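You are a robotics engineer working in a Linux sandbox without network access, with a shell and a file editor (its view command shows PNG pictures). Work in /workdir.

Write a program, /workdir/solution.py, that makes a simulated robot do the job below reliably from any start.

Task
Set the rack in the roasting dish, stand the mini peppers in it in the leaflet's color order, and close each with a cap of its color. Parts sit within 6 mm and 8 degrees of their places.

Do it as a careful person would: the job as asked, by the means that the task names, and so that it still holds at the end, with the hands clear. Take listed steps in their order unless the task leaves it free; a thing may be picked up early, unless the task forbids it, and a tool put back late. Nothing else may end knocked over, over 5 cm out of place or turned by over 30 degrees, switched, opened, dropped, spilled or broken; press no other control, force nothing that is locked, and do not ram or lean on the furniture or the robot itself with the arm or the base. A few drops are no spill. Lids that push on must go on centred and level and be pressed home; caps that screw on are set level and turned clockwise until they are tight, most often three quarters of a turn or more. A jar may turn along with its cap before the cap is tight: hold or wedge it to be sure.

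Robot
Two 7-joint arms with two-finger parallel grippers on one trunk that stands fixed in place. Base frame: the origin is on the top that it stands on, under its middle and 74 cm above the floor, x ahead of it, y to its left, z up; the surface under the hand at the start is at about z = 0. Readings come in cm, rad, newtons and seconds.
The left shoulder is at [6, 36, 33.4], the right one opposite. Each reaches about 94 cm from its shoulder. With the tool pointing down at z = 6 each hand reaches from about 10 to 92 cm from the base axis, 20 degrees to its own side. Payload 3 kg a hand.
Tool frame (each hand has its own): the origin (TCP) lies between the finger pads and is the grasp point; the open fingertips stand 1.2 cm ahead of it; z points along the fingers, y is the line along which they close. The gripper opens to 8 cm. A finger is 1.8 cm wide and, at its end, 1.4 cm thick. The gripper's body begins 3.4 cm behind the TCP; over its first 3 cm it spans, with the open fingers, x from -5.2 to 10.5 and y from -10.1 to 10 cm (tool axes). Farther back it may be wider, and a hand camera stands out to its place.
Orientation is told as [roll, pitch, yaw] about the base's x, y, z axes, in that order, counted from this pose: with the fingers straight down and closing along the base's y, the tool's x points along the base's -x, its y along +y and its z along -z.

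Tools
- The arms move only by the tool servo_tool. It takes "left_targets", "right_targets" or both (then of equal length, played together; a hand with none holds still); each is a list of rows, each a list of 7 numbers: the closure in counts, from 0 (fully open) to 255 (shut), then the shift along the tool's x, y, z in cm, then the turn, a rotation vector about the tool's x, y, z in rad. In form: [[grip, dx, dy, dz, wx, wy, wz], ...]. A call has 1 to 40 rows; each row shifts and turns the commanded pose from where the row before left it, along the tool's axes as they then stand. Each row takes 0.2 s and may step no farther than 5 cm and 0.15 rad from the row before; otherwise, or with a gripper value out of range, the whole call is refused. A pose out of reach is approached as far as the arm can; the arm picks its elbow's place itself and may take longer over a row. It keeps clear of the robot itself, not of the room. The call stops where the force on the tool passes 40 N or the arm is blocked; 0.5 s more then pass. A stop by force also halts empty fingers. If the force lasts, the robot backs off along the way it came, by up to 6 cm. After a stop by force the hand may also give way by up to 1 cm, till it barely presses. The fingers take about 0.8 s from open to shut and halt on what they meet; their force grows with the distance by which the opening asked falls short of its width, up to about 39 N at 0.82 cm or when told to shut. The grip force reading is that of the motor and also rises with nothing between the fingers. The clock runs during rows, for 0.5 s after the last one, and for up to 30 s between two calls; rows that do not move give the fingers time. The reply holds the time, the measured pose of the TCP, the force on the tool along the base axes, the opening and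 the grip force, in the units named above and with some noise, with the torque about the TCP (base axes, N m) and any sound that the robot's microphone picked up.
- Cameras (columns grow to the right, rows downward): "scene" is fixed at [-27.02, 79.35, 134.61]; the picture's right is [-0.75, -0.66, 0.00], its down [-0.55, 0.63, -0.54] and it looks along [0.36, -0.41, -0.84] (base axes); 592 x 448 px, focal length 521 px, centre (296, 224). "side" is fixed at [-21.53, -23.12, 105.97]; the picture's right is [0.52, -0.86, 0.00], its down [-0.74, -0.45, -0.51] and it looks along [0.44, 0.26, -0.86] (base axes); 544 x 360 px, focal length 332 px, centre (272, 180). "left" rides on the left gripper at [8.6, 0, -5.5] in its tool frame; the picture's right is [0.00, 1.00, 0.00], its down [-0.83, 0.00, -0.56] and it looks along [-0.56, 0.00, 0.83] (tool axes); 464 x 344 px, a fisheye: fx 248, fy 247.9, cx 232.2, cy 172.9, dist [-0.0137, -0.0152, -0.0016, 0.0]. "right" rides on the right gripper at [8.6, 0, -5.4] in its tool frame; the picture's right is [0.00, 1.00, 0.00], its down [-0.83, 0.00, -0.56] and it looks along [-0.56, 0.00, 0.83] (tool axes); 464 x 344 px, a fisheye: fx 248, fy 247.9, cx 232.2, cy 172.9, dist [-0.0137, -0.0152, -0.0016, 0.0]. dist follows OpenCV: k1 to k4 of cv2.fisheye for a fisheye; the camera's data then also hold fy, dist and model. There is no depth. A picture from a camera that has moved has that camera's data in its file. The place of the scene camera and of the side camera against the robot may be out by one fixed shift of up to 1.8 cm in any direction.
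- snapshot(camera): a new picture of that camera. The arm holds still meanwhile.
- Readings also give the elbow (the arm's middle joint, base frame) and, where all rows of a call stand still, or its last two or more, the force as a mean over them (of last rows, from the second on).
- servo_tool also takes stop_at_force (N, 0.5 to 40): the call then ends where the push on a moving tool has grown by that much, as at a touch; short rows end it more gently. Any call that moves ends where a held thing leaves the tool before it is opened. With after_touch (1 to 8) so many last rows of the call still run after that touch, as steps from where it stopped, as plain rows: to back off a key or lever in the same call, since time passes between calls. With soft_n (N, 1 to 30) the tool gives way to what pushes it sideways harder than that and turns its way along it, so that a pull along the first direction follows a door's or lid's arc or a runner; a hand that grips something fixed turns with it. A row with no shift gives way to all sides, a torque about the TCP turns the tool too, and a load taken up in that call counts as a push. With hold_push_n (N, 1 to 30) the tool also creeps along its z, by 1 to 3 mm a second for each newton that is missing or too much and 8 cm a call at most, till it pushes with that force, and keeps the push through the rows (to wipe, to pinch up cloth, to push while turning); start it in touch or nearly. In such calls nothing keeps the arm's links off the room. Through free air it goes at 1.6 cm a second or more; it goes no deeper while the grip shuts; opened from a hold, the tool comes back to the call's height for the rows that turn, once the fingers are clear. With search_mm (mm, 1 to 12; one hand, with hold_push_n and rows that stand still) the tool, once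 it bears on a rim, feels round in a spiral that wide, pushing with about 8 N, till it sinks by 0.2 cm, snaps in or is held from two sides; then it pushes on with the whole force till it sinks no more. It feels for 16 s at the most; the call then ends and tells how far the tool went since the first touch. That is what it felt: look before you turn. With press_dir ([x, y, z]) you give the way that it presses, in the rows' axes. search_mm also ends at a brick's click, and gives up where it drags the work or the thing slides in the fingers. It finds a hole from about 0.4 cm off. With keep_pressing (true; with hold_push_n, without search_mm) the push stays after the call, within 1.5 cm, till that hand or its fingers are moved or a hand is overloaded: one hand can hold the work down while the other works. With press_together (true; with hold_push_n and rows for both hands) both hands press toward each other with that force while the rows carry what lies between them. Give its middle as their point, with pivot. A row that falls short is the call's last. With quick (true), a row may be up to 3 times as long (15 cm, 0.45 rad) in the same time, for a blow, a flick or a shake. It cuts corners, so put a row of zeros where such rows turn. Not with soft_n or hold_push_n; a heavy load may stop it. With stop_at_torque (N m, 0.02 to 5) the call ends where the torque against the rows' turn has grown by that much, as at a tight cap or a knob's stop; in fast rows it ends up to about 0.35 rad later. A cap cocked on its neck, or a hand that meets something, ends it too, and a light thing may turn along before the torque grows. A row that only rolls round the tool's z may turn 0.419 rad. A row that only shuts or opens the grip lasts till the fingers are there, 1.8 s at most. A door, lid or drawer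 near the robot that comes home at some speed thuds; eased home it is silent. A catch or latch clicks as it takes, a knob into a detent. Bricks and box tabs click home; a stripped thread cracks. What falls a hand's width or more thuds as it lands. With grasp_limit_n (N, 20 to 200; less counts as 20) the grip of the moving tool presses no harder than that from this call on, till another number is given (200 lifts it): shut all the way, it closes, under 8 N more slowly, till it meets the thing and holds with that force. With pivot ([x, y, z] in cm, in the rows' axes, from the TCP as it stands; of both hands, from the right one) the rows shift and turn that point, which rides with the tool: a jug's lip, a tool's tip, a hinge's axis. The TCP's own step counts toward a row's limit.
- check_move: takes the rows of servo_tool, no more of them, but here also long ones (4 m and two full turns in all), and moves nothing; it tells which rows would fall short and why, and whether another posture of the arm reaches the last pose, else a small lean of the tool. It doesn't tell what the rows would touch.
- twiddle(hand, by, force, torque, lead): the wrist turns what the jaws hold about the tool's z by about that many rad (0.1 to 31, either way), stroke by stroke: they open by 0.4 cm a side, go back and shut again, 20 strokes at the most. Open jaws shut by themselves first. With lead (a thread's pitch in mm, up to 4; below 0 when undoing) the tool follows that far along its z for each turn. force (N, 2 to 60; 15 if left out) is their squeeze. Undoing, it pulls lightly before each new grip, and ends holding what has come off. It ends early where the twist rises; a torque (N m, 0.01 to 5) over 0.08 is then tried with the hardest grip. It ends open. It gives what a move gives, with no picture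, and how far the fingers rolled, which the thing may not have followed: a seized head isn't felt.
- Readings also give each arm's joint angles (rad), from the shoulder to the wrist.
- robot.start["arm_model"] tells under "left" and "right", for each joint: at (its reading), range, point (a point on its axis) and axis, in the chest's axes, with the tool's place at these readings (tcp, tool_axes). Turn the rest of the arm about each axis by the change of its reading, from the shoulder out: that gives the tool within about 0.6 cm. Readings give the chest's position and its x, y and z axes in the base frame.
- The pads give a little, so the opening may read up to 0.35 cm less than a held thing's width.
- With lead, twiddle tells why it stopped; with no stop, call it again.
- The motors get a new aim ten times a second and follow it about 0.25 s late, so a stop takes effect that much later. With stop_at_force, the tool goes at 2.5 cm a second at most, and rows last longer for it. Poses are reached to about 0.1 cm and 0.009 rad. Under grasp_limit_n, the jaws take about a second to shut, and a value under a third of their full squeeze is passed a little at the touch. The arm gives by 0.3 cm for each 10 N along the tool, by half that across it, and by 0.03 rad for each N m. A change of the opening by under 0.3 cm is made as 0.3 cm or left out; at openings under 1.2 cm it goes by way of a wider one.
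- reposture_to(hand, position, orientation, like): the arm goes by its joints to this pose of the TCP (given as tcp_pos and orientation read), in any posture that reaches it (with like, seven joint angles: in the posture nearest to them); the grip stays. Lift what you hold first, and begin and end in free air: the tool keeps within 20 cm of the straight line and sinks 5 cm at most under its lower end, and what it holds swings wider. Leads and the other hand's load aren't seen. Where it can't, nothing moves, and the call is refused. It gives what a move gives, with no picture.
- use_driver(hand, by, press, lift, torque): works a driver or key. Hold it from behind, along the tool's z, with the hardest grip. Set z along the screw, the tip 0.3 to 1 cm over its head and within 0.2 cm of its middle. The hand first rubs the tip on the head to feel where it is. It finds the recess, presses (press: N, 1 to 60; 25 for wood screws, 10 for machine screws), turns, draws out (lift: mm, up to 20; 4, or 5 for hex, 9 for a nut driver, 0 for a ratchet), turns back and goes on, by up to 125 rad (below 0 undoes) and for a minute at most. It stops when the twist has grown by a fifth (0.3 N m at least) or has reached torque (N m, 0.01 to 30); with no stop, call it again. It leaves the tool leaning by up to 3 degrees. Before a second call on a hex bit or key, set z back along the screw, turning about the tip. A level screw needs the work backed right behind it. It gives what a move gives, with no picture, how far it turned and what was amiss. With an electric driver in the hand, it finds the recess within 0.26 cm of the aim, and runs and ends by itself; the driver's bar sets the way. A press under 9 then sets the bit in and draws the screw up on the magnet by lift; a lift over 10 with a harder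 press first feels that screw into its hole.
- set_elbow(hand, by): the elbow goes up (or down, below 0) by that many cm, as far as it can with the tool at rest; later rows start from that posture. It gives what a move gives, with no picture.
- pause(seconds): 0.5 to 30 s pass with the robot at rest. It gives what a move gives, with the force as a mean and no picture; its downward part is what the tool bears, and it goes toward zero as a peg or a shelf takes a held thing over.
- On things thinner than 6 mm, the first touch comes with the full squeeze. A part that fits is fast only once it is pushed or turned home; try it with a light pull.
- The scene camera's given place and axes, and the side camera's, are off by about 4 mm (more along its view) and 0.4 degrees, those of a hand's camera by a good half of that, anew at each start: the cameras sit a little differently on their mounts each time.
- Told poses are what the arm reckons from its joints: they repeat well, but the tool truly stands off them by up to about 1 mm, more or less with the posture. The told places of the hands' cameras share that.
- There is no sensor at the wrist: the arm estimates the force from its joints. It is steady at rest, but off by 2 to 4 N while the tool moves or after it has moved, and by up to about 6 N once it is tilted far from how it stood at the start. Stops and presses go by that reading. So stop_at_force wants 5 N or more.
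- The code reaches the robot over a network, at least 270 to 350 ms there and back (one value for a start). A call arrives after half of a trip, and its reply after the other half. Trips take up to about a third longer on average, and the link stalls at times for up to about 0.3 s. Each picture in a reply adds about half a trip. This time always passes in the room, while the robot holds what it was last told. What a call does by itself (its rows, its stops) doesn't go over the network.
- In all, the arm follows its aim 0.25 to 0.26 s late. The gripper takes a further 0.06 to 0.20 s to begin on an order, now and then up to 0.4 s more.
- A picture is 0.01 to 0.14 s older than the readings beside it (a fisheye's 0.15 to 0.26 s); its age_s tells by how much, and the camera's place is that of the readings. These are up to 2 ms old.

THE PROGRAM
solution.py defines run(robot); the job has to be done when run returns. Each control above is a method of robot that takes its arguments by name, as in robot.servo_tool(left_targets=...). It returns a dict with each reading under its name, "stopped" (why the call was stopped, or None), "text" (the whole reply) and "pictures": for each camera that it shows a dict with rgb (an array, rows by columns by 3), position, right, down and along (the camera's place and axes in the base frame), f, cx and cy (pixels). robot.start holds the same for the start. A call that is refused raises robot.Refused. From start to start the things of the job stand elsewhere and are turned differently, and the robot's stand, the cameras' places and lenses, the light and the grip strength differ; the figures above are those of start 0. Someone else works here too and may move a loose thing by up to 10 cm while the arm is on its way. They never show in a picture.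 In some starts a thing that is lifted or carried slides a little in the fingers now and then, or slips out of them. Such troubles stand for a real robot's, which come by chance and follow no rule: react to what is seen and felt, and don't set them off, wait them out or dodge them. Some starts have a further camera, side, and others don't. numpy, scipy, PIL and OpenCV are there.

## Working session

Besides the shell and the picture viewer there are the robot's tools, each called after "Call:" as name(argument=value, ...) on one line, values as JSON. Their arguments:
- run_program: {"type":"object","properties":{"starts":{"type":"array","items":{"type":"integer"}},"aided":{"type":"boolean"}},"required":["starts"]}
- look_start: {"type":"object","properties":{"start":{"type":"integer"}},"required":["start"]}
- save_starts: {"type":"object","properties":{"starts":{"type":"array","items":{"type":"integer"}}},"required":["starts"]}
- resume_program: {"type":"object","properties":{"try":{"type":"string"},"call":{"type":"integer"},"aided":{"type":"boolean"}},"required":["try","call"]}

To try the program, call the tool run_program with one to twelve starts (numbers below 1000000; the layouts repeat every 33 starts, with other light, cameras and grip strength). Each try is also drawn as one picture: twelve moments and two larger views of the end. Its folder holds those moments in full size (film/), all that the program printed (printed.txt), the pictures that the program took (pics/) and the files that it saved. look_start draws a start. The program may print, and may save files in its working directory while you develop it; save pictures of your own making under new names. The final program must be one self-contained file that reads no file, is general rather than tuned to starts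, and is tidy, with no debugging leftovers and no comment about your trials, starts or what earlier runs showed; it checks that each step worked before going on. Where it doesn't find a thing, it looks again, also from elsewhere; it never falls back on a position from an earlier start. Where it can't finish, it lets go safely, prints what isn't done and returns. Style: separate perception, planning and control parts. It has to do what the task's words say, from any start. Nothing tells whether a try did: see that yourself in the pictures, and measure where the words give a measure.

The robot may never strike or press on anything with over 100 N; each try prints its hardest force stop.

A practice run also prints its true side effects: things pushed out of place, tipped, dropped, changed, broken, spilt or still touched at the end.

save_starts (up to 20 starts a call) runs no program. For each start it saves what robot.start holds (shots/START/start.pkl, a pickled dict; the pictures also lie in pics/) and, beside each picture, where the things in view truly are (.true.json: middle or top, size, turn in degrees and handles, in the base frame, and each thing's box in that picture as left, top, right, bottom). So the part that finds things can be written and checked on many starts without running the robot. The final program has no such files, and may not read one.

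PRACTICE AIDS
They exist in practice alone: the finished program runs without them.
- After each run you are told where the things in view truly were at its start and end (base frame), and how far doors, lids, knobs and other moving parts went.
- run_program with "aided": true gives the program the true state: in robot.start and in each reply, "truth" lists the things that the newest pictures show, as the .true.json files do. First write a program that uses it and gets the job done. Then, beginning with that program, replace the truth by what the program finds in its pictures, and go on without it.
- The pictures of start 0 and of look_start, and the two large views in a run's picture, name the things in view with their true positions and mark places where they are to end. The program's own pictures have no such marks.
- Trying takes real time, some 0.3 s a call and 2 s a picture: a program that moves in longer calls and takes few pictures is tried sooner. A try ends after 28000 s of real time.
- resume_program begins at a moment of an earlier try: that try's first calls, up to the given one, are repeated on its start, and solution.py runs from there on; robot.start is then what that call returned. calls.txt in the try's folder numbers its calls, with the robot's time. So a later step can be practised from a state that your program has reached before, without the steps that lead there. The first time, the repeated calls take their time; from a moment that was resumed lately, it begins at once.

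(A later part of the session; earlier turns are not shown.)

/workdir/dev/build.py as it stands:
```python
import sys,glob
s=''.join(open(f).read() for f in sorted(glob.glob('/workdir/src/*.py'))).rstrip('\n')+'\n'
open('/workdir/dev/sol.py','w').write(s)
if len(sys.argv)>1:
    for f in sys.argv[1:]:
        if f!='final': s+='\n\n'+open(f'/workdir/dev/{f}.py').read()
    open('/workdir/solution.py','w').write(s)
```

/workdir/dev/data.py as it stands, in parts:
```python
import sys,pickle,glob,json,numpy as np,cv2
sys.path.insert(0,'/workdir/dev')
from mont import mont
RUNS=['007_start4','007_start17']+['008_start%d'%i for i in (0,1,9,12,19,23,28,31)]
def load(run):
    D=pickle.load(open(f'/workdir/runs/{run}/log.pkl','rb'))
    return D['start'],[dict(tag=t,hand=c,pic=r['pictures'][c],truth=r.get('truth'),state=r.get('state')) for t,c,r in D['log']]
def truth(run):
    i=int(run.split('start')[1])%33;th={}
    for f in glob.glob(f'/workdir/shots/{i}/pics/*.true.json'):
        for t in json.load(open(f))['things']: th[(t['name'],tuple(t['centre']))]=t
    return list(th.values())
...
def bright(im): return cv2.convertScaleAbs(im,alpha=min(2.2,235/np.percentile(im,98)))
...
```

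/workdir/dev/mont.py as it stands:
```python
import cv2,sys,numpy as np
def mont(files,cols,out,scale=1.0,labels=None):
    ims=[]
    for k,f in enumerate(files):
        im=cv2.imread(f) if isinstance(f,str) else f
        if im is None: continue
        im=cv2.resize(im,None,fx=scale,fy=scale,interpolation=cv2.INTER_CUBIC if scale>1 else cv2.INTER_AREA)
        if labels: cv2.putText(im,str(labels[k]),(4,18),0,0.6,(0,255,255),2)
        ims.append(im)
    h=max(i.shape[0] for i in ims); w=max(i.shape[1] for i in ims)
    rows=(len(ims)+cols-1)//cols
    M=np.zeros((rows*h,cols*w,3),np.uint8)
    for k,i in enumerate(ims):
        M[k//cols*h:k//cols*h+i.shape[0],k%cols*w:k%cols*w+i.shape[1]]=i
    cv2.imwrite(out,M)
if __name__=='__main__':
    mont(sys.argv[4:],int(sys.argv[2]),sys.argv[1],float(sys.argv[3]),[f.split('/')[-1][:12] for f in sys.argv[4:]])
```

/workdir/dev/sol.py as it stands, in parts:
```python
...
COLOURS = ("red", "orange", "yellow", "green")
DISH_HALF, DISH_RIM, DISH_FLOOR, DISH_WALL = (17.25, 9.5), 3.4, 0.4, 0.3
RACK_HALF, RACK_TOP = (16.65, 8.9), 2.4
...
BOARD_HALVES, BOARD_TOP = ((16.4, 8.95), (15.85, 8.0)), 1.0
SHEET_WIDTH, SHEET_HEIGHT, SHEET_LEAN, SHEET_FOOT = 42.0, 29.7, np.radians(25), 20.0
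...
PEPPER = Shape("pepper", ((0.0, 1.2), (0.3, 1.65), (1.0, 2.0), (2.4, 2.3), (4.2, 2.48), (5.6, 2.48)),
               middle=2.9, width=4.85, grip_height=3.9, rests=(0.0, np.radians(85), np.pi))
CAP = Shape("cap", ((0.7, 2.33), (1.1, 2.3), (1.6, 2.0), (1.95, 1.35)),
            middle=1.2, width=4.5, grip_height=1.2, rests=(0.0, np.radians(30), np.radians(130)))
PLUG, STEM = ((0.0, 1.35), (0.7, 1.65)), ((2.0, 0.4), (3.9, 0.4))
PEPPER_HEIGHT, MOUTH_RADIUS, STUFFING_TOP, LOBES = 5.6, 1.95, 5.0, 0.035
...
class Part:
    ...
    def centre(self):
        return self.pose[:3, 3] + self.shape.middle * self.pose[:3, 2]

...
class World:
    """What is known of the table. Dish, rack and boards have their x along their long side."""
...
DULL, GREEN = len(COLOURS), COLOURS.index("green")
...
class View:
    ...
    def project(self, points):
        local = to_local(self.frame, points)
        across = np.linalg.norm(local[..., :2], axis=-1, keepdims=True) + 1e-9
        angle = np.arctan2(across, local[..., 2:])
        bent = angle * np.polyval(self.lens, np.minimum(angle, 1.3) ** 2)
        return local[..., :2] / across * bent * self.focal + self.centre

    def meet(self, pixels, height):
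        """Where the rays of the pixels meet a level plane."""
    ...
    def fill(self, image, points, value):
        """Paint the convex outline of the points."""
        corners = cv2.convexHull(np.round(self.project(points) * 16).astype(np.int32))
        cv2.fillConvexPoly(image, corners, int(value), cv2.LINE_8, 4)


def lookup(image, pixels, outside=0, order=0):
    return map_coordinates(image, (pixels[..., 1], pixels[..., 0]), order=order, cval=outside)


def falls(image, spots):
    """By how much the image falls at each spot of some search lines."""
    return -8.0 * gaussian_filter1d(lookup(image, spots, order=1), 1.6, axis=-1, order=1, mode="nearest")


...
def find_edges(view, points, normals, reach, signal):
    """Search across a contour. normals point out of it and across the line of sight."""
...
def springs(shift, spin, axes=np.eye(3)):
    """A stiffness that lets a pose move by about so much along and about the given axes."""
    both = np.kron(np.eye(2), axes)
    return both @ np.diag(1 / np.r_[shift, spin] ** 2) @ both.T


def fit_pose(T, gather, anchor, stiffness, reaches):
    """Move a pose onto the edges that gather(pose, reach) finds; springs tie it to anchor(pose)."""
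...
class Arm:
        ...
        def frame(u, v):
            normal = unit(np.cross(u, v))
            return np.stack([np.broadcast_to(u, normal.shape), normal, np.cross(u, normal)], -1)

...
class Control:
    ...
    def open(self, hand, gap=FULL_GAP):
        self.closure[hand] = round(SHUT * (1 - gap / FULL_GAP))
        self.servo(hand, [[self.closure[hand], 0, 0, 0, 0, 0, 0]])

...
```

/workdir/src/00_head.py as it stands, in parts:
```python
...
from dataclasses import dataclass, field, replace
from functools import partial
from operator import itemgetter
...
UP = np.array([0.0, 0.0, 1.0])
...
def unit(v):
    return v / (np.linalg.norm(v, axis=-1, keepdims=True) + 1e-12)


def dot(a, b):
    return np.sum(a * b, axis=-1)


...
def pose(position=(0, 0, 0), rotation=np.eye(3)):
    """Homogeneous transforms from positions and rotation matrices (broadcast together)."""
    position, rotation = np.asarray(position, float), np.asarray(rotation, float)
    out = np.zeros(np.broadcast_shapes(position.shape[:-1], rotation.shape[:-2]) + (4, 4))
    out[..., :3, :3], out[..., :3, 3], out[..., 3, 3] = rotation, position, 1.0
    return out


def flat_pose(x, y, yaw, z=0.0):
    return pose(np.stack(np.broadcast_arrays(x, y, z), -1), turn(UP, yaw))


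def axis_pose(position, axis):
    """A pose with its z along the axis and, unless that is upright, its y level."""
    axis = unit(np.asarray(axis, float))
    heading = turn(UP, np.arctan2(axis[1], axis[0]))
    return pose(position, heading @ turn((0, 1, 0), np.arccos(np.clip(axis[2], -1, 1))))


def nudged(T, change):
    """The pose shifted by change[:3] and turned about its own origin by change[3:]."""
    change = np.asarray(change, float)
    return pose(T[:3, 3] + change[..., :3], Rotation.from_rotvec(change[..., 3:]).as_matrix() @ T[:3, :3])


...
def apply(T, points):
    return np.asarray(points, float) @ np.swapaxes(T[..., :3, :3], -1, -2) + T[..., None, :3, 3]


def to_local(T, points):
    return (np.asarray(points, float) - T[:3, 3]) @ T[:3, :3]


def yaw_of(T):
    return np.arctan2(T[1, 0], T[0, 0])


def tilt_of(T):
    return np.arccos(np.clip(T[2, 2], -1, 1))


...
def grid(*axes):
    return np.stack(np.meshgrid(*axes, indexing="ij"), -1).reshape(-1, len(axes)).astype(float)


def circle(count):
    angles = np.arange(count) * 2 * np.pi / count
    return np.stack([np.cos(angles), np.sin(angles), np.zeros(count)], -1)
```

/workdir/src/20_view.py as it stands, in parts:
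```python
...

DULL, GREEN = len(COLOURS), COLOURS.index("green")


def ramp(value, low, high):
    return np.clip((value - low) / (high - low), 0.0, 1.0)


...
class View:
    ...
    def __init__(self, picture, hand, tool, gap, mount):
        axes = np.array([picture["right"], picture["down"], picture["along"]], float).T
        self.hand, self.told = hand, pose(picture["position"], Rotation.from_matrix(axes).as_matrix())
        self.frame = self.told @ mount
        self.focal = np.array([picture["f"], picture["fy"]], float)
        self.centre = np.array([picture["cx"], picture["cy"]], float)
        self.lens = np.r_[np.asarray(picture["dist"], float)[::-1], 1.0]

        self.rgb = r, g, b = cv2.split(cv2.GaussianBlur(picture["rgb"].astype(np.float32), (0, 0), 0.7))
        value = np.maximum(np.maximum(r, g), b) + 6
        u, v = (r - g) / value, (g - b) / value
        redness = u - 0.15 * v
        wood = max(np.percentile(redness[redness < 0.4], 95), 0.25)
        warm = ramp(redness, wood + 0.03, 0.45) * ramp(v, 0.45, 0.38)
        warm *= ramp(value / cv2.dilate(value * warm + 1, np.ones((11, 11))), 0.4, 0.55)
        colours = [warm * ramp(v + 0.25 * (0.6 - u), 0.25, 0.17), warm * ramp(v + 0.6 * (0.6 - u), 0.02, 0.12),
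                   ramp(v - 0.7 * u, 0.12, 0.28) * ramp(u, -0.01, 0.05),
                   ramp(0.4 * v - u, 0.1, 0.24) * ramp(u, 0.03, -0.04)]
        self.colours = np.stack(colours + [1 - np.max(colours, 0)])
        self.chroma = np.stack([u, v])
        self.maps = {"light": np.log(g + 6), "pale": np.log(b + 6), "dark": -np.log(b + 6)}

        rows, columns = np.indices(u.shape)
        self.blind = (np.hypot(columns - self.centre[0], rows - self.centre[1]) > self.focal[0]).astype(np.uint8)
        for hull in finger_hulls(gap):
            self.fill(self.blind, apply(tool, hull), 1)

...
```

```bash
cd /workdir && cat > src/30_parts.py <<'EOF'
# ----------------------------------------------------------------------------------------------
# Perception: peppers and caps
# ----------------------------------------------------------------------------------------------

AT_REST = springs((3.0, 3.0, 0.25), (0.12, 0.12, 0.6))
SIGHT_RANGE, FAIR_MATCH, VIEWS_KEPT = 55.0, 0.6, 3


@lru_cache
def mesh(profile, lobes=0.0):
    ring = circle(40) * (1 + lobes * np.cos(np.arange(40) * 4 * 2 * np.pi / 40))[:, None]
    return np.vstack([ring * radius + (0, 0, height) for height, radius in profile])


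def body_points(part):
    extra = [mesh(PLUG), mesh(STEM)] if part.shape is CAP else []
    return apply(part.pose, np.vstack([mesh(part.shape.profile, LOBES)] + extra))


def within(T, half, points):
    return np.all(np.abs(to_local(T, points)[..., :2]) < half, -1)


def pieces(world, part, eye):
    """What is seen of a part, as convex pieces from back to front: (points, colour label)."""
    label, eye = COLOURS.index(part.colour), to_local(part.pose, eye)
    skin = apply(part.pose, mesh(part.shape.profile, LOBES))
    if part.shape is CAP:
        drawn = [(apply(part.pose, mesh(PLUG)), None), (skin, label), (apply(part.pose, mesh(STEM)), GREEN)]
        return drawn[1:] if eye[2] > PLUG[1][0] else [drawn[2], drawn[1], (drawn[0][0], DULL)]
    if world.rack is not None and within(world.rack, RACK_HALF, part.centre):
        skin[:, 2] = np.maximum(skin[:, 2], world.rack[2, 3] + RACK_TOP)
    if unit(eye - (0, 0, PEPPER_HEIGHT))[2] < 0.25:
        return [(skin, label)]
    mouth = mesh(((PEPPER_HEIGHT, MOUTH_RADIUS),), LOBES).copy()
    mouth[mouth[:, :2] @ eye[:2] < 0, 2] = STUFFING_TOP
    return [(skin, label), (apply(part.pose, mouth), DULL)]


def contour(view, points, count):
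    """Evenly spaced points on the outline of a convex piece, and the ways out of it."""
    pixels = view.project(points)
    hull = cv2.convexHull(pixels.astype(np.float32), returnPoints=False)[:, 0]
    hull = np.r_[hull, hull[0]]
    run = np.r_[0, np.cumsum(np.linalg.norm(np.diff(pixels[hull], axis=0), axis=1))]
    spots = np.stack([np.interp((np.arange(count) + 0.5) * run[-1] / count, run, column)
                      for column in points[hull].T], -1)
    along = np.diff(points[hull], axis=0)[np.searchsorted(run, (np.arange(count) + 0.5) * run[-1] / count) - 1]
    normals = unit(np.cross(along, spots - view.eye))
    return spots, normals * np.sign(dot(normals, spots - points.mean(0)))[:, None]


class Backdrop:
    """One picture as the setting of one part: the other parts behind it, and all that hides it."""

    def __init__(self, world, view, part, others):
        self.world, self.view = world, view
        self.behind, self.hidden = np.full(view.blind.shape, DULL, np.uint8), view.blind.copy()
        sight, distance = unit(part.centre - view.eye), np.linalg.norm(part.centre - view.eye)
        for other in sorted(others, key=lambda other: -np.linalg.norm(other.centre - view.eye)):
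            offset = other.centre - view.eye
            if dot(unit(offset), sight) < np.cos(min(12 / np.linalg.norm(offset), 1.0)):
                continue
            for points, label in pieces(world, other, view.eye):
                if np.linalg.norm(offset) < distance:
                    view.fill(self.hidden, points, 1)
                else:
                    view.fill(self.behind, points, label)

    def visible_share(self, part):
        offset = part.centre - self.view.eye
        if np.linalg.norm(offset) > SIGHT_RANGE or behind_leaflet(self.world, self.view.eye, part.centre):
            return 0.0
        return 1 - lookup(self.hidden, self.view.project(body_points(part)), outside=1).mean()

    def labels(self, drawn):
        image = self.behind.copy()
        for points, label in drawn:
            self.view.fill(image, points, label)
        return image

    def edges(self, part, reach):
        drawn = pieces(self.world, part, self.view.eye)
        image = self.labels(drawn)
        outlines = [contour(self.view, points, 12 if len(points) == 80 else 36) for points, _ in drawn]
        points, normals = (np.vstack(column) for column in zip(*outlines))
        pixels = self.view.project(points)
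        across = 2.0 * unit(self.view.project(points + 0.1 * normals) - pixels)
        inside, outside = lookup(image, pixels - across), lookup(image, pixels + across)
        keep = (inside != outside) & (lookup(self.hidden, pixels - across, 1) + lookup(self.hidden, pixels + across, 1) == 0)
        if keep.sum() < 6:
            return None
        rows = np.arange(keep.sum())

        def contrast(spots):
            fall = np.zeros((DULL + 1,) + spots.shape[:2])
            for label in set(inside[keep]) | set(outside[keep]):
                if label != DULL:
                    fall[label] = falls(self.view.colours[label], spots)
            return (fall[inside[keep], rows] - fall[outside[keep], rows]) / 3

        return find_edges(self.view, points[keep], normals[keep], reach, contrast)

    def match(self, part):
        """The overlap of the part's skin with its colour in the picture, from 0 to 1."""
        label, drawn = COLOURS.index(part.colour), pieces(self.world, part, self.view.eye)
        own, near = np.zeros_like(self.hidden), np.zeros_like(self.hidden)
        for points, _ in drawn:
            self.view.fill(own, points, 1)
            self.view.fill(near, points + 0.4 * (points - points.mean(0)), 1)
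        spots = np.nonzero(near & ~self.hidden & (own | (self.behind == DULL)))
        expected, seen = self.labels(drawn)[spots] == label, self.view.colours[label][spots]
        return seen[expected].sum() / (expected.sum() + seen[~expected].sum() + 1)


def behind_leaflet(world, eye, point):
    if world.leaflet is None:
        return False
    x, y, z = to_local(world.leaflet, np.linspace(eye, point, 40)).T
    return np.any((np.abs(y) < SHEET_WIDTH / 2) & (x > z * np.tan(SHEET_LEAN)) & (x < SHEET_FOOT) & (z < 27))


def rest_levels(world, part, spot):
    """The heights at which the part's lowest point may rest near that spot."""
    ring = spot + 1.5 * circle(8)
    levels = np.zeros(len(ring))
    for half, board in world.boards:
        levels[within(board, half, ring)] = BOARD_TOP
    if world.dish is not None:
        levels[within(world.dish, DISH_HALF, ring)] = DISH_FLOOR
    levels = set(levels)
    if world.rack is not None and within(world.rack, RACK_HALF, spot):
        levels.add(world.rack[2, 3] + RACK_TOP)
    for other in world.parts:
        if part.shape is CAP and other.shape is PEPPER and np.linalg.norm(other.centre[:2] - spot[:2]) < 2.6:
            levels.add(other.pose[2, 3] + PEPPER_HEIGHT - PLUG[1][0])
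    return np.array(sorted(levels))


def settled(world, part, T):
    """The pose, drawn toward a height and a tilt at which the part rests if it is near them."""
    def attraction(misses, width):
        miss = misses[np.argmin(np.abs(misses))]
        return miss / (1 + (miss / width) ** 4)

    lowest = min(body_points(replace(part, pose=T))[::2], key=itemgetter(2))
    drop = attraction(rest_levels(world, part, lowest) - lowest[2], 0.9)
    tip = attraction(np.array(part.shape.rests) - tilt_of(T), 0.15)
    return nudged(T, np.r_[0, 0, drop, tip * unit(np.cross(UP, T[:3, 2]))])


def fit_part(part, backdrops, reaches, anchor=None, stiffness=AT_REST):
    """The part moved onto its edges in the pictures, and scored by the last of them."""
    def gather(T, reach):
        found = [backdrop.edges(replace(part, pose=T), reach) for backdrop in backdrops]
        return [edges for edges in found if edges is not None]

    anchor = anchor or partial(settled, backdrops[0].world, part)
    fitted = replace(part, pose=fit_pose(part.pose, gather, anchor, stiffness, reaches),
                     views=[backdrop.view for backdrop in backdrops])
    fitted.score = backdrops[-1].match(fitted)
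    return fitted


def corroborate(world, part, others, earlier):
    """Sharpen a part found in one picture by the earlier ones that agree. Also gives its merit."""
    chosen = [Backdrop(world, part.views[-1], part, others)]
    single = part.score
    for view in sorted(earlier, key=lambda view: np.linalg.norm(view.eye - part.centre)):
        backdrop = Backdrop(world, view, part, others)
        if (len(chosen) == VIEWS_KEPT or any(np.linalg.norm(view.eye - b.view.eye) < 3.0 for b in chosen)
                or backdrop.visible_share(part) < 0.6 or backdrop.match(part) < 0.3):
            continue
        joint = fit_part(part, [backdrop] + chosen, (0.8, 0.5, 0.4, 0.3))
        if joint.score > single - 0.05 and backdrop.match(joint) > FAIR_MATCH:
            part, chosen = joint, [backdrop] + chosen
    return part, sum(backdrop.match(part) - 0.5 for backdrop in chosen)


def guesses(world, view, pixel, colour):
    """Every way in which a pepper or a cap could rest with its middle at that pixel, and its odds."""
    ways = [(PEPPER, 0, 1, 0.0), (PEPPER, 1, 8, -0.01), (PEPPER, 2, 1, -0.06), (CAP, 0, 1, 0.0), (CAP, 2, 5, -0.06)]
    for shape, rest, count, odds in ways:
        for heading in circle(count):
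            tilt = shape.rests[rest]
            part = Part(shape, colour, axis_pose((0, 0, 0), np.sin(tilt) * heading + np.cos(tilt) * UP))
            above = part.centre[2] - body_points(part)[:, 2].min()
            levels = {level for z in (above, above + 5) for level in rest_levels(world, part, view.meet(pixel, z))}
            for level in levels:
                shift = view.meet(pixel, level + above) - part.centre
                yield replace(part, pose=pose(shift) @ part.pose), odds


def identify(world, view, pixel, colour, others, earlier):
    """The part that best explains a patch of colour, or None."""
    tried = [(part, odds) for part, odds in guesses(world, view, pixel, colour)]
    backdrop = Backdrop(world, view, tried[0][0], others)
    if backdrop.visible_share(tried[0][0]) < 0.5:
        return None
    tried = [(fit_part(part, [backdrop], (1.2, 0.8, 0.5)), odds) for part, odds in tried]
    finalists = []
    for part, odds in sorted(tried, key=lambda entry: -entry[0].score - entry[1])[:4]:
        part = fit_part(part, [backdrop], (0.5, 0.4, 0.3))
        if part.score > FAIR_MATCH - 0.1:
            part, merit = corroborate(world, part, others, earlier)
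            finalists.append((part, merit + odds))
    part = max(finalists, key=itemgetter(1), default=(None,))[0]
    return part if part and part.score > FAIR_MATCH else None


def warm_colour(view, mask):
    """Red or orange, told by the least glaring pixels of a patch."""
    u, v = view.chroma[:, mask]
    pure = u + v >= np.percentile(u + v, 70)
    return "orange" if np.mean(v[pure] - 0.6 * (u[pure] - 0.6)) > 0.08 else "red"


def patches(world, view, parts):
    """The middles and colours of the patches that none of the parts explains, the biggest first."""
    free = view.blind.copy()
    for part in parts:
        if dot(unit(part.centre - view.eye), view.frame[:3, 2]) > 0.3:
            for points, _ in pieces(world, part, view.eye):
                view.fill(free, points + 0.12 * (points - points.mean(0)), 1)
    found = []
    for colour, strength in ((None, view.colours[:2].max(0)), ("yellow", view.colours[2]), ("green", view.colours[3])):
        mask = ((strength > 0.5) & (free == 0)).astype(np.uint8)
        filled = np.zeros_like(mask)
        for outline in cv2.findContours(cv2.morphologyEx(mask, cv2.MORPH_CLOSE, np.ones((3, 3))),
                                        cv2.RETR_EXTERNAL, cv2.CHAIN_APPROX_SIMPLE)[0]:
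            hull = cv2.convexHull(outline)
            span = np.linalg.norm(view.meet(outline[0, 0], 3.0) - view.eye) / view.focal[0]
            cv2.drawContours(filled, [hull if cv2.contourArea(hull) * span ** 2 < 36 else outline], -1, 1, cv2.FILLED)
        depth = cv2.GaussianBlur(cv2.distanceTransform(np.pad(filled, 1), cv2.DIST_L2, 5)[1:-1, 1:-1], (0, 0), 2)
        while depth.max() > 4:
            row, column = np.unravel_index(np.argmax(depth), depth.shape)
            radius, pixel = float(depth[row, column]), np.array([column, row], float)
            spot = view.meet(pixel, 3.0)
            size = radius * np.linalg.norm(spot - view.eye) / view.focal[0]
            disc = cv2.circle(np.zeros_like(mask), (int(column), int(row)), int(1.6 * radius), 1, cv2.FILLED) > 0
            depth[disc] = 0
            if size > 1.1 and np.sum(disc & (mask > 0)) > 0.7 * radius ** 2 and spot[0] < world.corner[0] + 3:
                found.append((size, pixel, colour or warm_colour(view, disc & (mask > 0))))
    return [entry[1:] for entry in sorted(found, key=lambda entry: -entry[0])]


def update_parts(world, view, earlier, held=()):
    """Bring the known parts in line with a new picture: confirm, move, drop and add them."""
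    for part in sorted(world.parts, key=lambda part: np.linalg.norm(part.centre - view.eye)):
        others = [other for other in [*world.parts, *held] if other is not part]
        backdrop = Backdrop(world, view, part, others)
        if backdrop.visible_share(part) < 0.7:
            continue
        fresh = fit_part(part, [backdrop], (0.8, 0.5, 0.4, 0.3))
        if fresh.score < max(FAIR_MATCH, min(part.score, 0.85) - 0.12):
            world.parts.remove(part)
            earlier = [*earlier, *part.views]
            continue
        fresh = corroborate(world, fresh, others, part.views)[0]
        part.pose, part.views, part.score = fresh.pose, fresh.views, fresh.score
    for pixel, colour in patches(world, view, [*world.parts, *held]):
        part = identify(world, view, pixel, colour, [*world.parts, *held], earlier)
        if part:
            world.parts = [other for other in world.parts if np.linalg.norm(other.centre - part.centre) > 2.5] + [part]


EOF
sed -i 's/^from functools import partial/from functools import lru_cache, partial/' src/00_head.py
python3 dev/build.py && cat > dev/evalparts.py <<'EOF'
import sys,time;sys.path.insert(0,'/workdir/dev')
from data import *
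np.set_printoptions(precision=1,suppress=True,linewidth=200)
def tcentre(p): return p.pose[:3,3]+p.pose[:3,2]*(2.8 if p.shape is S.PEPPER else 1.95)
def draw(W,v,parts,sc=1):
    im=bright(v.bgr)
    if sc!=1: im=cv2.resize(im,None,fx=sc,fy=sc,interpolation=cv2.INTER_CUBIC)
    for p in parts:
        if S.dot(S.unit(p.centre-v.eye),v.frame[:3,2])<0.3: continue
        for pts,l in S.pieces(W,p,v.eye):
            h=cv2.convexHull((((v.project(pts)+0.5)*sc-0.5)*16).astype(np.int32));cv2.polylines(im,[h],True,(255,255,255) if p.shape is S.PEPPER else (255,255,0),1,cv2.LINE_AA,4)
        u=v.project(p.centre)*sc;cv2.putText(im,'%s%d'%(p.colour[0],p.score*100),(int(u[0])+10,int(u[1])-10),0,0.4,(0,255,255),1)
    return im
def compare(parts,T):
    out=[];used=set();E=[]
    for t in T:
        n=t['name'].split()
        if n[0] not in S.COLOURS: continue
        sh=S.PEPPER if n[1]=='mini' else S.CAP
        c=[p for p in parts if np.linalg.norm(tcentre(p)-t['centre'])<3]
        if not c: out.append('MISS %s %s'%(t['name'],t['centre']));continue
        p=min(c,key=lambda p:np.linalg.norm(tcentre(p)-t['centre']));used.add(p);e=tcentre(p)-t['centre'];dt=np.degrees(S.tilt_of(p.pose))-t['tilt']
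        if p.shape is not sh or p.colour!=n[0]: out.append('WRONG %s as %s %s'%(t['name'],p,t['centre']));continue
        E.append((sh is S.CAP,*e,dt,p.score,t['tilt'],(np.degrees(S.yaw_of(p.pose))-t['yaw']+45)%90-45))
        if np.linalg.norm(e)>0.7 or abs(dt)>10: out.append('OFF %s %s e=%s dt=%.0f(%d) n%d'%(p,t['centre'],e,dt,t['tilt'],len(p.views)))
    ex=['%s %s %.2f'%(p,p.centre,p.score) for p in parts if p not in used]
    if len(ex)!=2: out.append('EXTRA '+'; '.join(ex))
    return out,E
def job(r):
    M=pickle.load(open('/tmp/mounts.pkl','rb'));WW=pickle.load(open('/tmp/worlds.pkl','rb'))
    V=views(r,dict(left=M[r],right=M.get(r+'r',np.eye(4))));W=S.World(**WW[r]);t=time.time();txt=[];ims=[]
    for k,v in enumerate(V):
        S.update_parts(W,v,V[max(0,k-4):k]);ims.append(draw(W,v,W.parts))
        if k in (2,13):
            out,E=compare(W.parts,truth(r));txt.append('%s @%d %.0fs %s'%(r[4:],k,time.time()-t,' | '.join(out)))
    mont(ims,4,'/workdir/view/p_%s.png'%r,1)
    return '\n'.join(txt),E,[(p.shape.name,p.colour,p.pose) for p in W.parts]
if __name__=='__main__':
    from multiprocessing import Pool
    cv2.setNumThreads(1)
    R=Pool(2).map(job,RUNS);E=np.array([e for _,x,_ in R for e in x],float)
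    pickle.dump({r:x[2] for r,x in zip(RUNS,R)},open('/tmp/parts.pkl','wb'))
    print('\n'.join(t for t,_,_ in R));np.set_printoptions(precision=2)
    for c in (0,1): e=E[E[:,0]==c];print(c,len(e),'mean',e[:,1:6].mean(0),'sd',e[:,1:6].std(0),'min score',e[:,5].min(),'spin',np.percentile(e[e[:,6]==0,7],[10,25,50,75,90]))
EOF
export OMP_NUM_THREADS=1 OPENBLAS_NUM_THREADS=1; python3 dev/evalparts.py
```

```text
start4 @2 2s OFF red pepper [21.1, -4.4, 3.8] e=[-0.  -0.5 -0.9] dt=5(0) n1 | OFF red cap [53.7, 60.2, 2.9] e=[-0.3  0.   0.3] dt=15(0) n1 | OFF yellow pepper [32.7, 1.6, 3.1] e=[-0.4  0.2 -0.3] dt=-12(43) n2 | MISS orange mini pepper [22.3, -22.6, 3.8] | MISS yellow pepper cap [57.6, 79.4, 2.3] | EXTRA red pepper [ 33.4 -21.1   4. ] 0.70; red cap [44.1 67.3  2.3] 0.85; red cap [32.6 99.5  1.9] 0.70; red cap [ 22.8 101.3   1.9] 0.69
start4 @13 7s OFF orange cap [53.4, 49.6, 2.9] e=[-0.1  0.   0.2] dt=10(0) n3 | EXTRA red pepper [ 32.9 -21.5   4. ] 0.73; red cap [44.1 67.3  2.4] 0.85; red cap [ 22.8 101.3   1.9] 0.69; red cap [ 36.9 106.1   1.2] 0.62
start17 @2 3s OFF red pepper [66.6, -25.8, 2.3] e=[-1.3 -0.3  0.1] dt=-0(85) n1 | OFF green pepper [18.8, -10.1, 3.8] e=[-0.4 -0.6 -0.9] dt=2(0) n1 | OFF yellow cap [48.3, 76.0, 2.4] e=[-0.2 -0.1 -0.2] dt=-10(30) n1 | EXTRA red pepper [ 37.8 -30.8   2.4] 0.89; red cap [38.1 64.6  2.3] 0.84; red cap [19.6 95.   2.2] 0.67; red cap [27.2 94.1  1.9] 0.73; red cap [15.7 97.   1.9] 0.72
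start17 @13 7s OFF red pepper [66.6, -25.8, 2.3] e=[-2.2 -0.6  1. ] dt=29(85) n2 | MISS orange mini pepper [33.2, -21.1, 3.8] | EXTRA red pepper [ 37.8 -30.8   2.6] 0.86; red cap [38.2 64.7  2.4] 0.82; red cap [19.6 95.   2.2] 0.67; red cap [24.3 97.4  2. ] 0.62; red cap [15.7 97.   1.9] 0.72; red cap [31.  84.7  2. ] 0.74; red cap [30.8 90.4  2.2] 0.67
start0 @2 3s OFF orange cap [57.8, 45.7, 2.1] e=[-0.5  0.4  0.5] dt=-8(8) n1 | OFF yellow cap [55.5, 70.0, 2.9] e=[ 0.2  0.1 -0.7] dt=11(0) n1 | EXTRA red pepper [ 32.9 -27.1   4. ] 0.69; red cap [43.8 62.3  2.3] 0.86; red cap [36.7 98.2  1.9] 0.61; red cap [25.  95.   2.1] 0.63; red cap [22.5 96.2  2. ] 0.69
start0 @13 10s OFF orange cap [55.5, 60.7, 2.9] e=[-0.6  0.1  0.3] dt=14(0) n2 | EXTRA red cap [43.8 62.4  2.5] 0.86; red cap [36.7 96.8  2.2] 0.64; red cap [22.5 96.2  2. ] 0.69; red cap [36.3 90.5  2.1] 0.74; red cap [33.1 90.   1.9] 0.68; red cap [31.5 95.   2. ] 0.68; red pepper [ 33.  -26.9   4. ] 0.65
start1 @2 4s OFF yellow cap [53.7, 76.2, 2.3] e=[-0.1 -0.2 -0.1] dt=-13(26) n1 | EXTRA red pepper [ 26.9 -30.    4. ] 0.68; red cap [41.8 63.3  2.2] 0.80; red cap [25.  95.   2.1] 0.68; red cap [22.4 96.4  2.1] 0.70
start1 @13 9s OFF orange cap [54.4, 61.3, 2.9] e=[-0.4  0.1  0.2] dt=14(0) n2 | OFF orange cap [55.3, 47.4, 2.9] e=[-0.4  0.1  0.2] dt=12(0) n3 | OFF yellow cap [53.7, 76.2, 2.3] e=[-0.2 -0.3  0.1] dt=-10(26) n3 | EXTRA red pepper [ 26.8 -30.2   4.3] 0.68; red cap [42.  63.4  2.4] 0.80; red cap [22.4 96.4  2.1] 0.70; red cap [37.6 98.7  1.7] 0.63; red cap [31.6 94.9  2.1] 0.67
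start9 @2 3s OFF red pepper [24.7, -18.5, 3.8] e=[0.  0.4 0.2] dt=10(0) n1 | MISS orange mini pepper [40.2, -19.3, 2.8] | OFF orange cap [54.8, 44.7, 2.9] e=[ 0.4  0.5 -0.9] dt=2(0) n1 | OFF green pepper [20.2, -7.8, 3.8] e=[-0.1 -0.7 -0.9] dt=2(0) n1 | EXTRA red pepper [ 37.2 -28.5   3. ] 0.70; red cap [44.  62.3  2.3] 0.84; red cap [23.6 95.8  2. ] 0.63
start9 @13 10s OFF orange pepper [16.0, -17.8, 2.8] e=[ 0.7 -0.8  0. ] dt=2(0) n1 | OFF orange cap [54.8, 44.7, 2.9] e=[-0.4  0.1  0.3] dt=15(0) n3 | OFF green pepper [20.2, -7.8, 3.8] e=[ 0.   0.8 -0.8] dt=2(0) n1 | OFF yellow cap [55.4, 76.1, 2.3] e=[-0.  -0.3  0.1] dt=-12(29) n3 | EXTRA red pepper [ 37.2 -28.2   3.7] 0.65; red cap [44.1 62.4  2.3] 0.84; red cap [23.6 95.8  2. ] 0.63; red cap [37.8 98.5  1.7] 0.62; red cap [30.6 96.7  1.7] 0.61
start12 @2 3s MISS orange mini pepper [24.7, -26.5, 3.8] | OFF orange cap [55.4, 62.6, 2.9] e=[-0.4  0.   0.4] dt=14(0) n1 | OFF yellow pepper [21.4, -36.6, 3.8] e=[-0.4  0.1 -0.9] dt=5(0) n1 | OFF yellow cap [55.9, 75.2, 2.1] e=[-0.5 -0.3  0.6] dt=-4(8) n1 | EXTRA red pepper [ 32.6 -26.4   4. ] 0.75; red cap [45.1 61.6  2.3] 0.81; red cap [25.1 95.1  2.1] 0.69; red cap [22.5 96.6  1.9] 0.73
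start12 @13 9s OFF orange cap [55.4, 62.6, 2.9] e=[-0.6  0.   0.5] dt=14(0) n3 | MISS orange pepper cap [52.7, 45.8, 2.9] | EXTRA red pepper [ 32.8 -26.4   4.2] 0.72; red cap [45.1 61.6  2.4] 0.83; red cap [22.5 96.6  1.9] 0.73; red cap [37.6 98.9  1.7] 0.63; red cap [36.2 90.6  2.2] 0.74; red cap [33.1 90.   1.9] 0.70; red cap [31.5 95.1  2. ] 0.69
start19 @2 3s OFF yellow pepper [36.9, -19.4, 3.8] e=[ 0.3 -0.5 -0.9] dt=4(0) n1 | OFF green cap [43.4, 67.6, 2.3] e=[ 0.1 -0.4 -0.3] dt=-27(28) n1 | MISS orange mini pepper [14.9, -24.2, 2.8] | OFF orange cap [57.5, 54.7, 2.3] e=[-0.   0.  -0.3] dt=-21(24) n1 | OFF yellow cap [57.9, 64.2, 2.1] e=[-1.   0.1  1. ] dt=-4(7) n1 | EXTRA red pepper [ 40.1 -41.7   3. ] 0.77; red cap [43.5 54.   2.2] 0.78; yellow pepper [11.  88.   2.5] 0.60
start19 @13 10s EXTRA red pepper [ 40.1 -41.6   3.3] 0.80; red cap [21.1 86.8  2.1] 0.67; yellow pepper [ 2.8 88.6  2.4] 0.63; red cap [43.6 54.1  2.3] 0.85; red cap [35.9 74.7  2.2] 0.70; red cap [36.4 79.8  2.1] 0.75; red cap [31.8 84.3  1.9] 0.73; yellow cap [11.7 90.6  1.2] 0.63
start23 @2 3s MISS orange mini pepper [24.7, -26.5, 3.8] | OFF yellow pepper [21.5, -36.4, 3.8] e=[-0.1 -0.4 -0.9] dt=4(0) n1 | EXTRA red pepper [ 33.  -26.8   4. ] 0.68; red cap [43.8 62.4  2.3] 0.81; red cap [22.9 96.2  2. ] 0.64
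start23 @13 9s MISS orange pepper cap [54.8, 43.7, 2.9] | EXTRA red pepper [ 33.2 -26.7   4. ] 0.69; red cap [43.9 62.5  2.5] 0.82; red cap [22.9 96.2  2. ] 0.64; red cap [37.9 98.2  2.1] 0.69; red cap [36.3 90.5  2.1] 0.71; red cap [31.5 95.   2.1] 0.68
start28 @2 2s OFF orange pepper [28.3, -13.5, 3.8] e=[-0.2  0.8  0.1] dt=5(0) n1 | OFF orange cap [52.6, 50.6, 2.3] e=[ 0.   0.  -0.3] dt=-27(29) n1 | OFF yellow cap [48.0, 77.6, 2.9] e=[-0.3 -0.4  0.3] dt=11(0) n1 | EXTRA red pepper [ 20.7 -40.2   2.5] 0.91; red cap [37.9 72.1  2.3] 0.85; red cap [27.1 99.4  2. ] 0.67; red cap [ 19.8 100.5   1.9] 0.67
start28 @13 6s OFF yellow cap [48.0, 77.6, 2.9] e=[-0.1 -0.5  0.4] dt=11(0) n3 | EXTRA red pepper [ 20.9 -40.2   2.5] 0.90; red cap [37.9 72.1  2.2] 0.83; red cap [ 24.1 102.6   2. ] 0.63; red cap [ 19.8 100.5   1.9] 0.67; red cap [13.2 90.6  2.2] 0.77; red cap [26.2 90.8  2.3] 0.61; red cap [ 33.2 103.1   2. ] 0.68; red cap [21.8 93.   2.1] 0.63; red cap [17.8 91.6  2.2] 0.80
start31 @2 3s MISS orange mini pepper [24.7, -26.5, 3.8] | OFF orange cap [57.8, 63.8, 2.1] e=[-0.7 -0.2  0.9] dt=-6(8) n1 | OFF orange pepper [40.3, -15.0, 2.8] e=[-0.3  0.6  0.2] dt=12(0) n1 | OFF yellow cap [57.2, 75.7, 2.3] e=[-0.2 -0.3 -0.2] dt=-22(26) n1 | EXTRA red pepper [ 34.4 -26.5   4. ] 0.64; red cap [43.8 62.2  2.3] 0.85; red cap [22.8 96.   1.9] 0.75
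start31 @13 9s MISS orange mini pepper [24.7, -26.5, 3.8] | EXTRA red cap [43.9 62.3  2.3] 0.85; red cap [22.8 96.   1.9] 0.75; red cap [37.7 98.1  1.9] 0.68; red cap [36.2 90.3  2.2] 0.75; red cap [33.3 89.5  1.9] 0.73; red cap [31.5 94.7  2.1] 0.68
0 68 mean [-0.03 -0.08  0.06  2.72  0.82] sd [0.34 0.24 0.25 3.68 0.08] min score 0.622553806038633 spin [-43.86 -39.36  37.14  43.06  43.98]
1 68 mean [-0.15  0.    0.12  2.37  0.83] sd [0.16 0.15 0.1  5.85 0.09] min score 0.6102813474667695 spin [-44.45 -44.04 -42.44  43.75  44.59]
```

```bash
cd /workdir && cat > /tmp/s.py <<'EOF'
import sys;sys.path.insert(0,'/workdir/dev')
from evalparts import *
M=pickle.load(open('/tmp/mounts.pkl','rb'));WW=pickle.load(open('/tmp/worlds.pkl','rb'));P=pickle.load(open('/tmp/parts.pkl','rb'))
ims=[]
def zoom(r,k,near,half=42):
    V=views(r,dict(left=M[r],right=M.get(r+'r',np.eye(4))));W=S.World(**WW[r]);v=V[k]
    parts=[S.Part(S.PEPPER if n=='pepper' else S.CAP,c,T) for n,c,T in P[r]]
    u=v.project(np.array(near,float));d=np.linalg.norm(near-v.eye);half=int(4.5*248/d);x,y=np.clip(u.astype(int),half,[464-half,344-half])
    im=draw(W,v,parts,4)[4*(y-half):4*(y+half),4*(x-half):4*(x+half)]
    m=np.einsum('khw,kc->hwc',v.colours[:4],np.array([(255,0,255),(0,140,128),(0,255,255),(0,255,0)]))
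    ims.append(cv2.resize(im,(230,230),interpolation=cv2.INTER_AREA));ims.append(cv2.resize(np.clip(m,0,255).astype(np.uint8)[y-half:y+half,x-half:x+half],(230,230)))
for k in (0,10,12,13): zoom('008_start31',k,np.array((24.7,-26.5,3.8)))
for k in (0,10,11,13): zoom('008_start31',k,np.array((34.4,-26.5,3.8)))
for k in (2,5,6,9): zoom('008_start12',k,np.array((55.4,62.6,2.5)))
for k in (2,4,5,9): zoom('008_start12',k,np.array((52.7,45.8,2.5)))
mont(ims,8,'/workdir/view/a.png')
EOF
python3 /tmp/s.py
```

```text
(no output)
```

View /workdir/view/a.png

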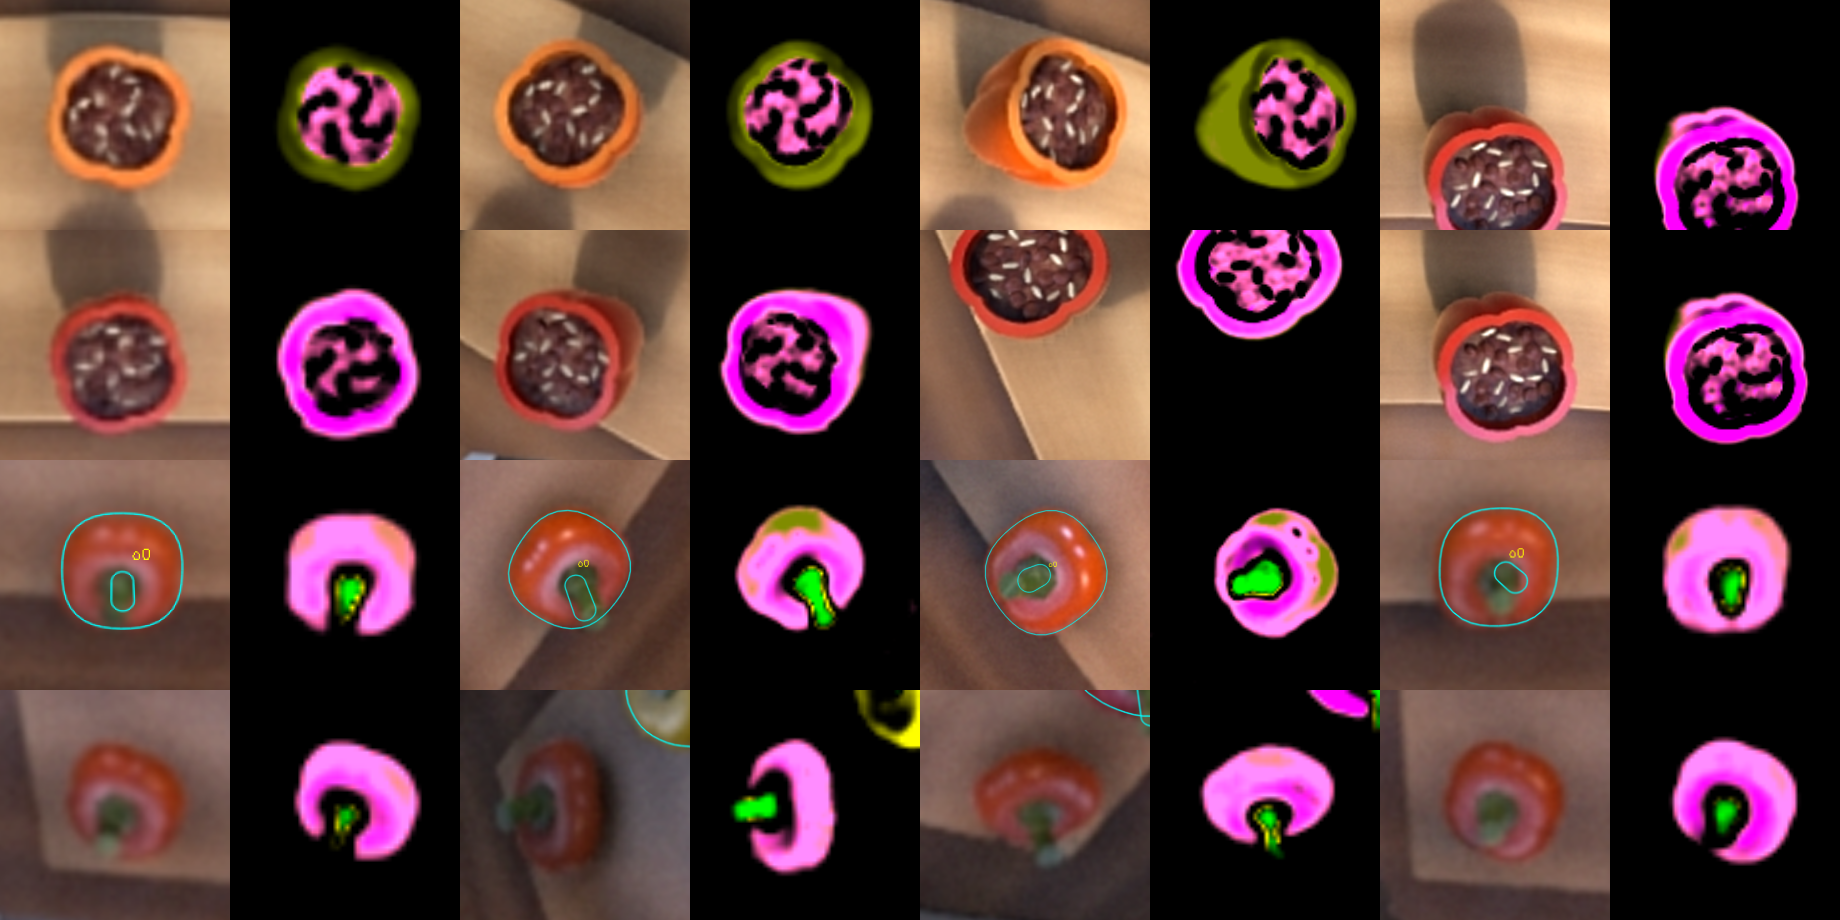

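```bash
cd /workdir && python3 - <<'EOF'
s=open('src/20_view.py').read()
s=s.replace('''DULL, GREEN = len(COLOURS), COLOURS.index("green")
''','''WARM, YELLOW, GREEN, DULL = range(4)
LABELS = {"red": WARM, "orange": WARM, "yellow": YELLOW, "green": GREEN}
''')
a=s.index("        redness = u - 0.15 * v");b=s.index("        self.colours = np.stack")
s=s[:a]+'''        redness = u - 0.15 * v
        wood = max(np.percentile(redness[redness < 0.4], 95), 0.25)
        shade = ramp(value / cv2.dilate(value * (redness > 0.33) + 1, np.ones((41, 41))), 0.85, 0.5)
        colours = [ramp(redness - 0.13 * shade, wood + 0.02, wood + 0.16) * ramp(v, 0.45, 0.38),
                   ramp(v - 0.7 * u, 0.12, 0.28) * ramp(u, -0.01, 0.05),
                   ramp(0.4 * v - u, 0.08, 0.24) * ramp(u, 0.03, -0.04)]
'''+s[b:]
open('src/20_view.py','w').write(s)
s=open('src/30_parts.py').read()
s=s.replace("COLOURS.index(part.colour)","LABELS[part.colour]")
s=s.replace('''    for colour, strength in ((None, view.colours[:2].max(0)), ("yellow", view.colours[2]), ("green", view.colours[3])):
        mask = ((strength > 0.5)''','''    for colour, strength in zip((None, "yellow", "green"), view.colours):
        mask = ((strength > 0.5)''')
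open('src/30_parts.py','w').write(s)
EOF
python3 dev/build.py && cat > dev/fitshape.py <<'EOF'
import sys;sys.path.insert(0,'/workdir/dev')
from evalparts import *
M=pickle.load(open('/tmp/mounts.pkl','rb'));WW=pickle.load(open('/tmp/worlds.pkl','rb'))
# silhouettes of upright parts mapped into the body frame: mean images on planes through the axis
acc={}
def add(k,im,w):
    a=acc.setdefault(k,[0,0]);a[0]=a[0]+im*w;a[1]=a[1]+w
for r in RUNS:
    V=views(r,dict(left=M[r],right=np.eye(4)));W=S.World(**WW[r])
    for t in truth(r):
        n=t['name'].split()
        if n[0] not in S.COLOURS or t['tilt']: continue
        sh=S.PEPPER if n[1]=='mini' else S.CAP
        T=S.flat_pose(*t['centre'][:2],np.radians(t['yaw']+45),t['foot_top_z'][0]);p=S.Part(sh,n[0],T)
        for v in V:
            d=np.linalg.norm(v.eye-p.centre);b=S.Backdrop(W,v,p,[])
            if d>33 or b.visible_share(p)<0.99: continue
            q=S.fit_part(p,[b],(0.5,0.4,0.3),anchor=lambda _:T,stiffness=S.springs((1,1,1e-3),(1e-4,1e-4,1e-4)))
            if q.score<0.65: continue
            ang=np.degrees(np.arccos((v.eye-p.centre)[2]/d));lab=S.LABELS[n[0]];a=np.arange(-3.5,3.5,0.025)
            if ang<22:
                for z in ((5.6,) if sh is S.PEPPER else (1.0,2.0,3.9)):
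                    P=S.apply(q.pose,S.grid(a,a,[z]));uv=v.project(P).reshape(len(a),len(a),2)
                    if z<2 or z>5: add((sh.name,z),S.lookup(v.colours[lab],uv,order=1),1)
                    elif n[0]!='green': add((sh.name,z),S.lookup(v.colours[2]+(1-v.colours[lab])*0.5,uv,order=1)/1.5,1)
            if 40<ang<50:
                s=S.unit(np.cross(S.UP,v.eye-p.centre));g=S.grid(a[::-1]*1.2+3,a)
                uv=v.project(q.pose[:3,3]+g[:,:1]*S.UP+g[:,1:]*s).reshape(len(a),len(a),2)
                if n[0]!='green' or sh is S.PEPPER: add((sh.name,'side'),S.lookup(v.colours[lab]+0.5*v.colours[2]*(lab!=2),uv,order=1),1)
ims=[]
for k,(a,w) in acc.items():
    im=cv2.cvtColor((np.clip(a/w,0,1)*255).astype(np.uint8),cv2.COLOR_GRAY2BGR)
    for i in range(20,280,40): im[i,::4]=(0,255,255);im[::4,i]=(0,255,255)
    ims.append(im)
    if k[1] in (5.6,1.0):
        m=a/w;rs=np.arange(1.4,3.2,0.01);o=[];i_=[]
        for th in np.radians(np.arange(0,90,7.5)):
            pr=np.mean([S.map_coordinates(m,[140+rs*np.cos(th+j*np.pi/2)*40,140+rs*np.sin(th+j*np.pi/2)*40],order=1) for j in range(4)],0);ok=np.flatnonzero(pr>0.5*pr.max());o.append(rs[ok[-1]]);i_.append(rs[ok[0]])
        print(k,w,np.round(o,2).tolist(),np.round(i_,2).tolist() if k[1]>5 else '')
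mont(ims,6,'/workdir/view/a.png',1,[str(k) for k in acc])
EOF
python3 dev/fitshape.py
```

```text
('pepper', 5.6) 19 [2.57, 2.57, 2.55, 2.52, 2.47, 2.42, 2.35, 2.41, 2.48, 2.53, 2.56, 2.58] [1.9, 1.9, 1.88, 1.85, 1.8, 1.75, 1.73, 1.77, 1.82, 1.85, 1.88, 1.89]
('cap', 1.0) 7 [2.43, 2.43, 2.41, 2.38, 2.34, 2.27, 2.21, 2.28, 2.34, 2.38, 2.41, 2.43] 
```

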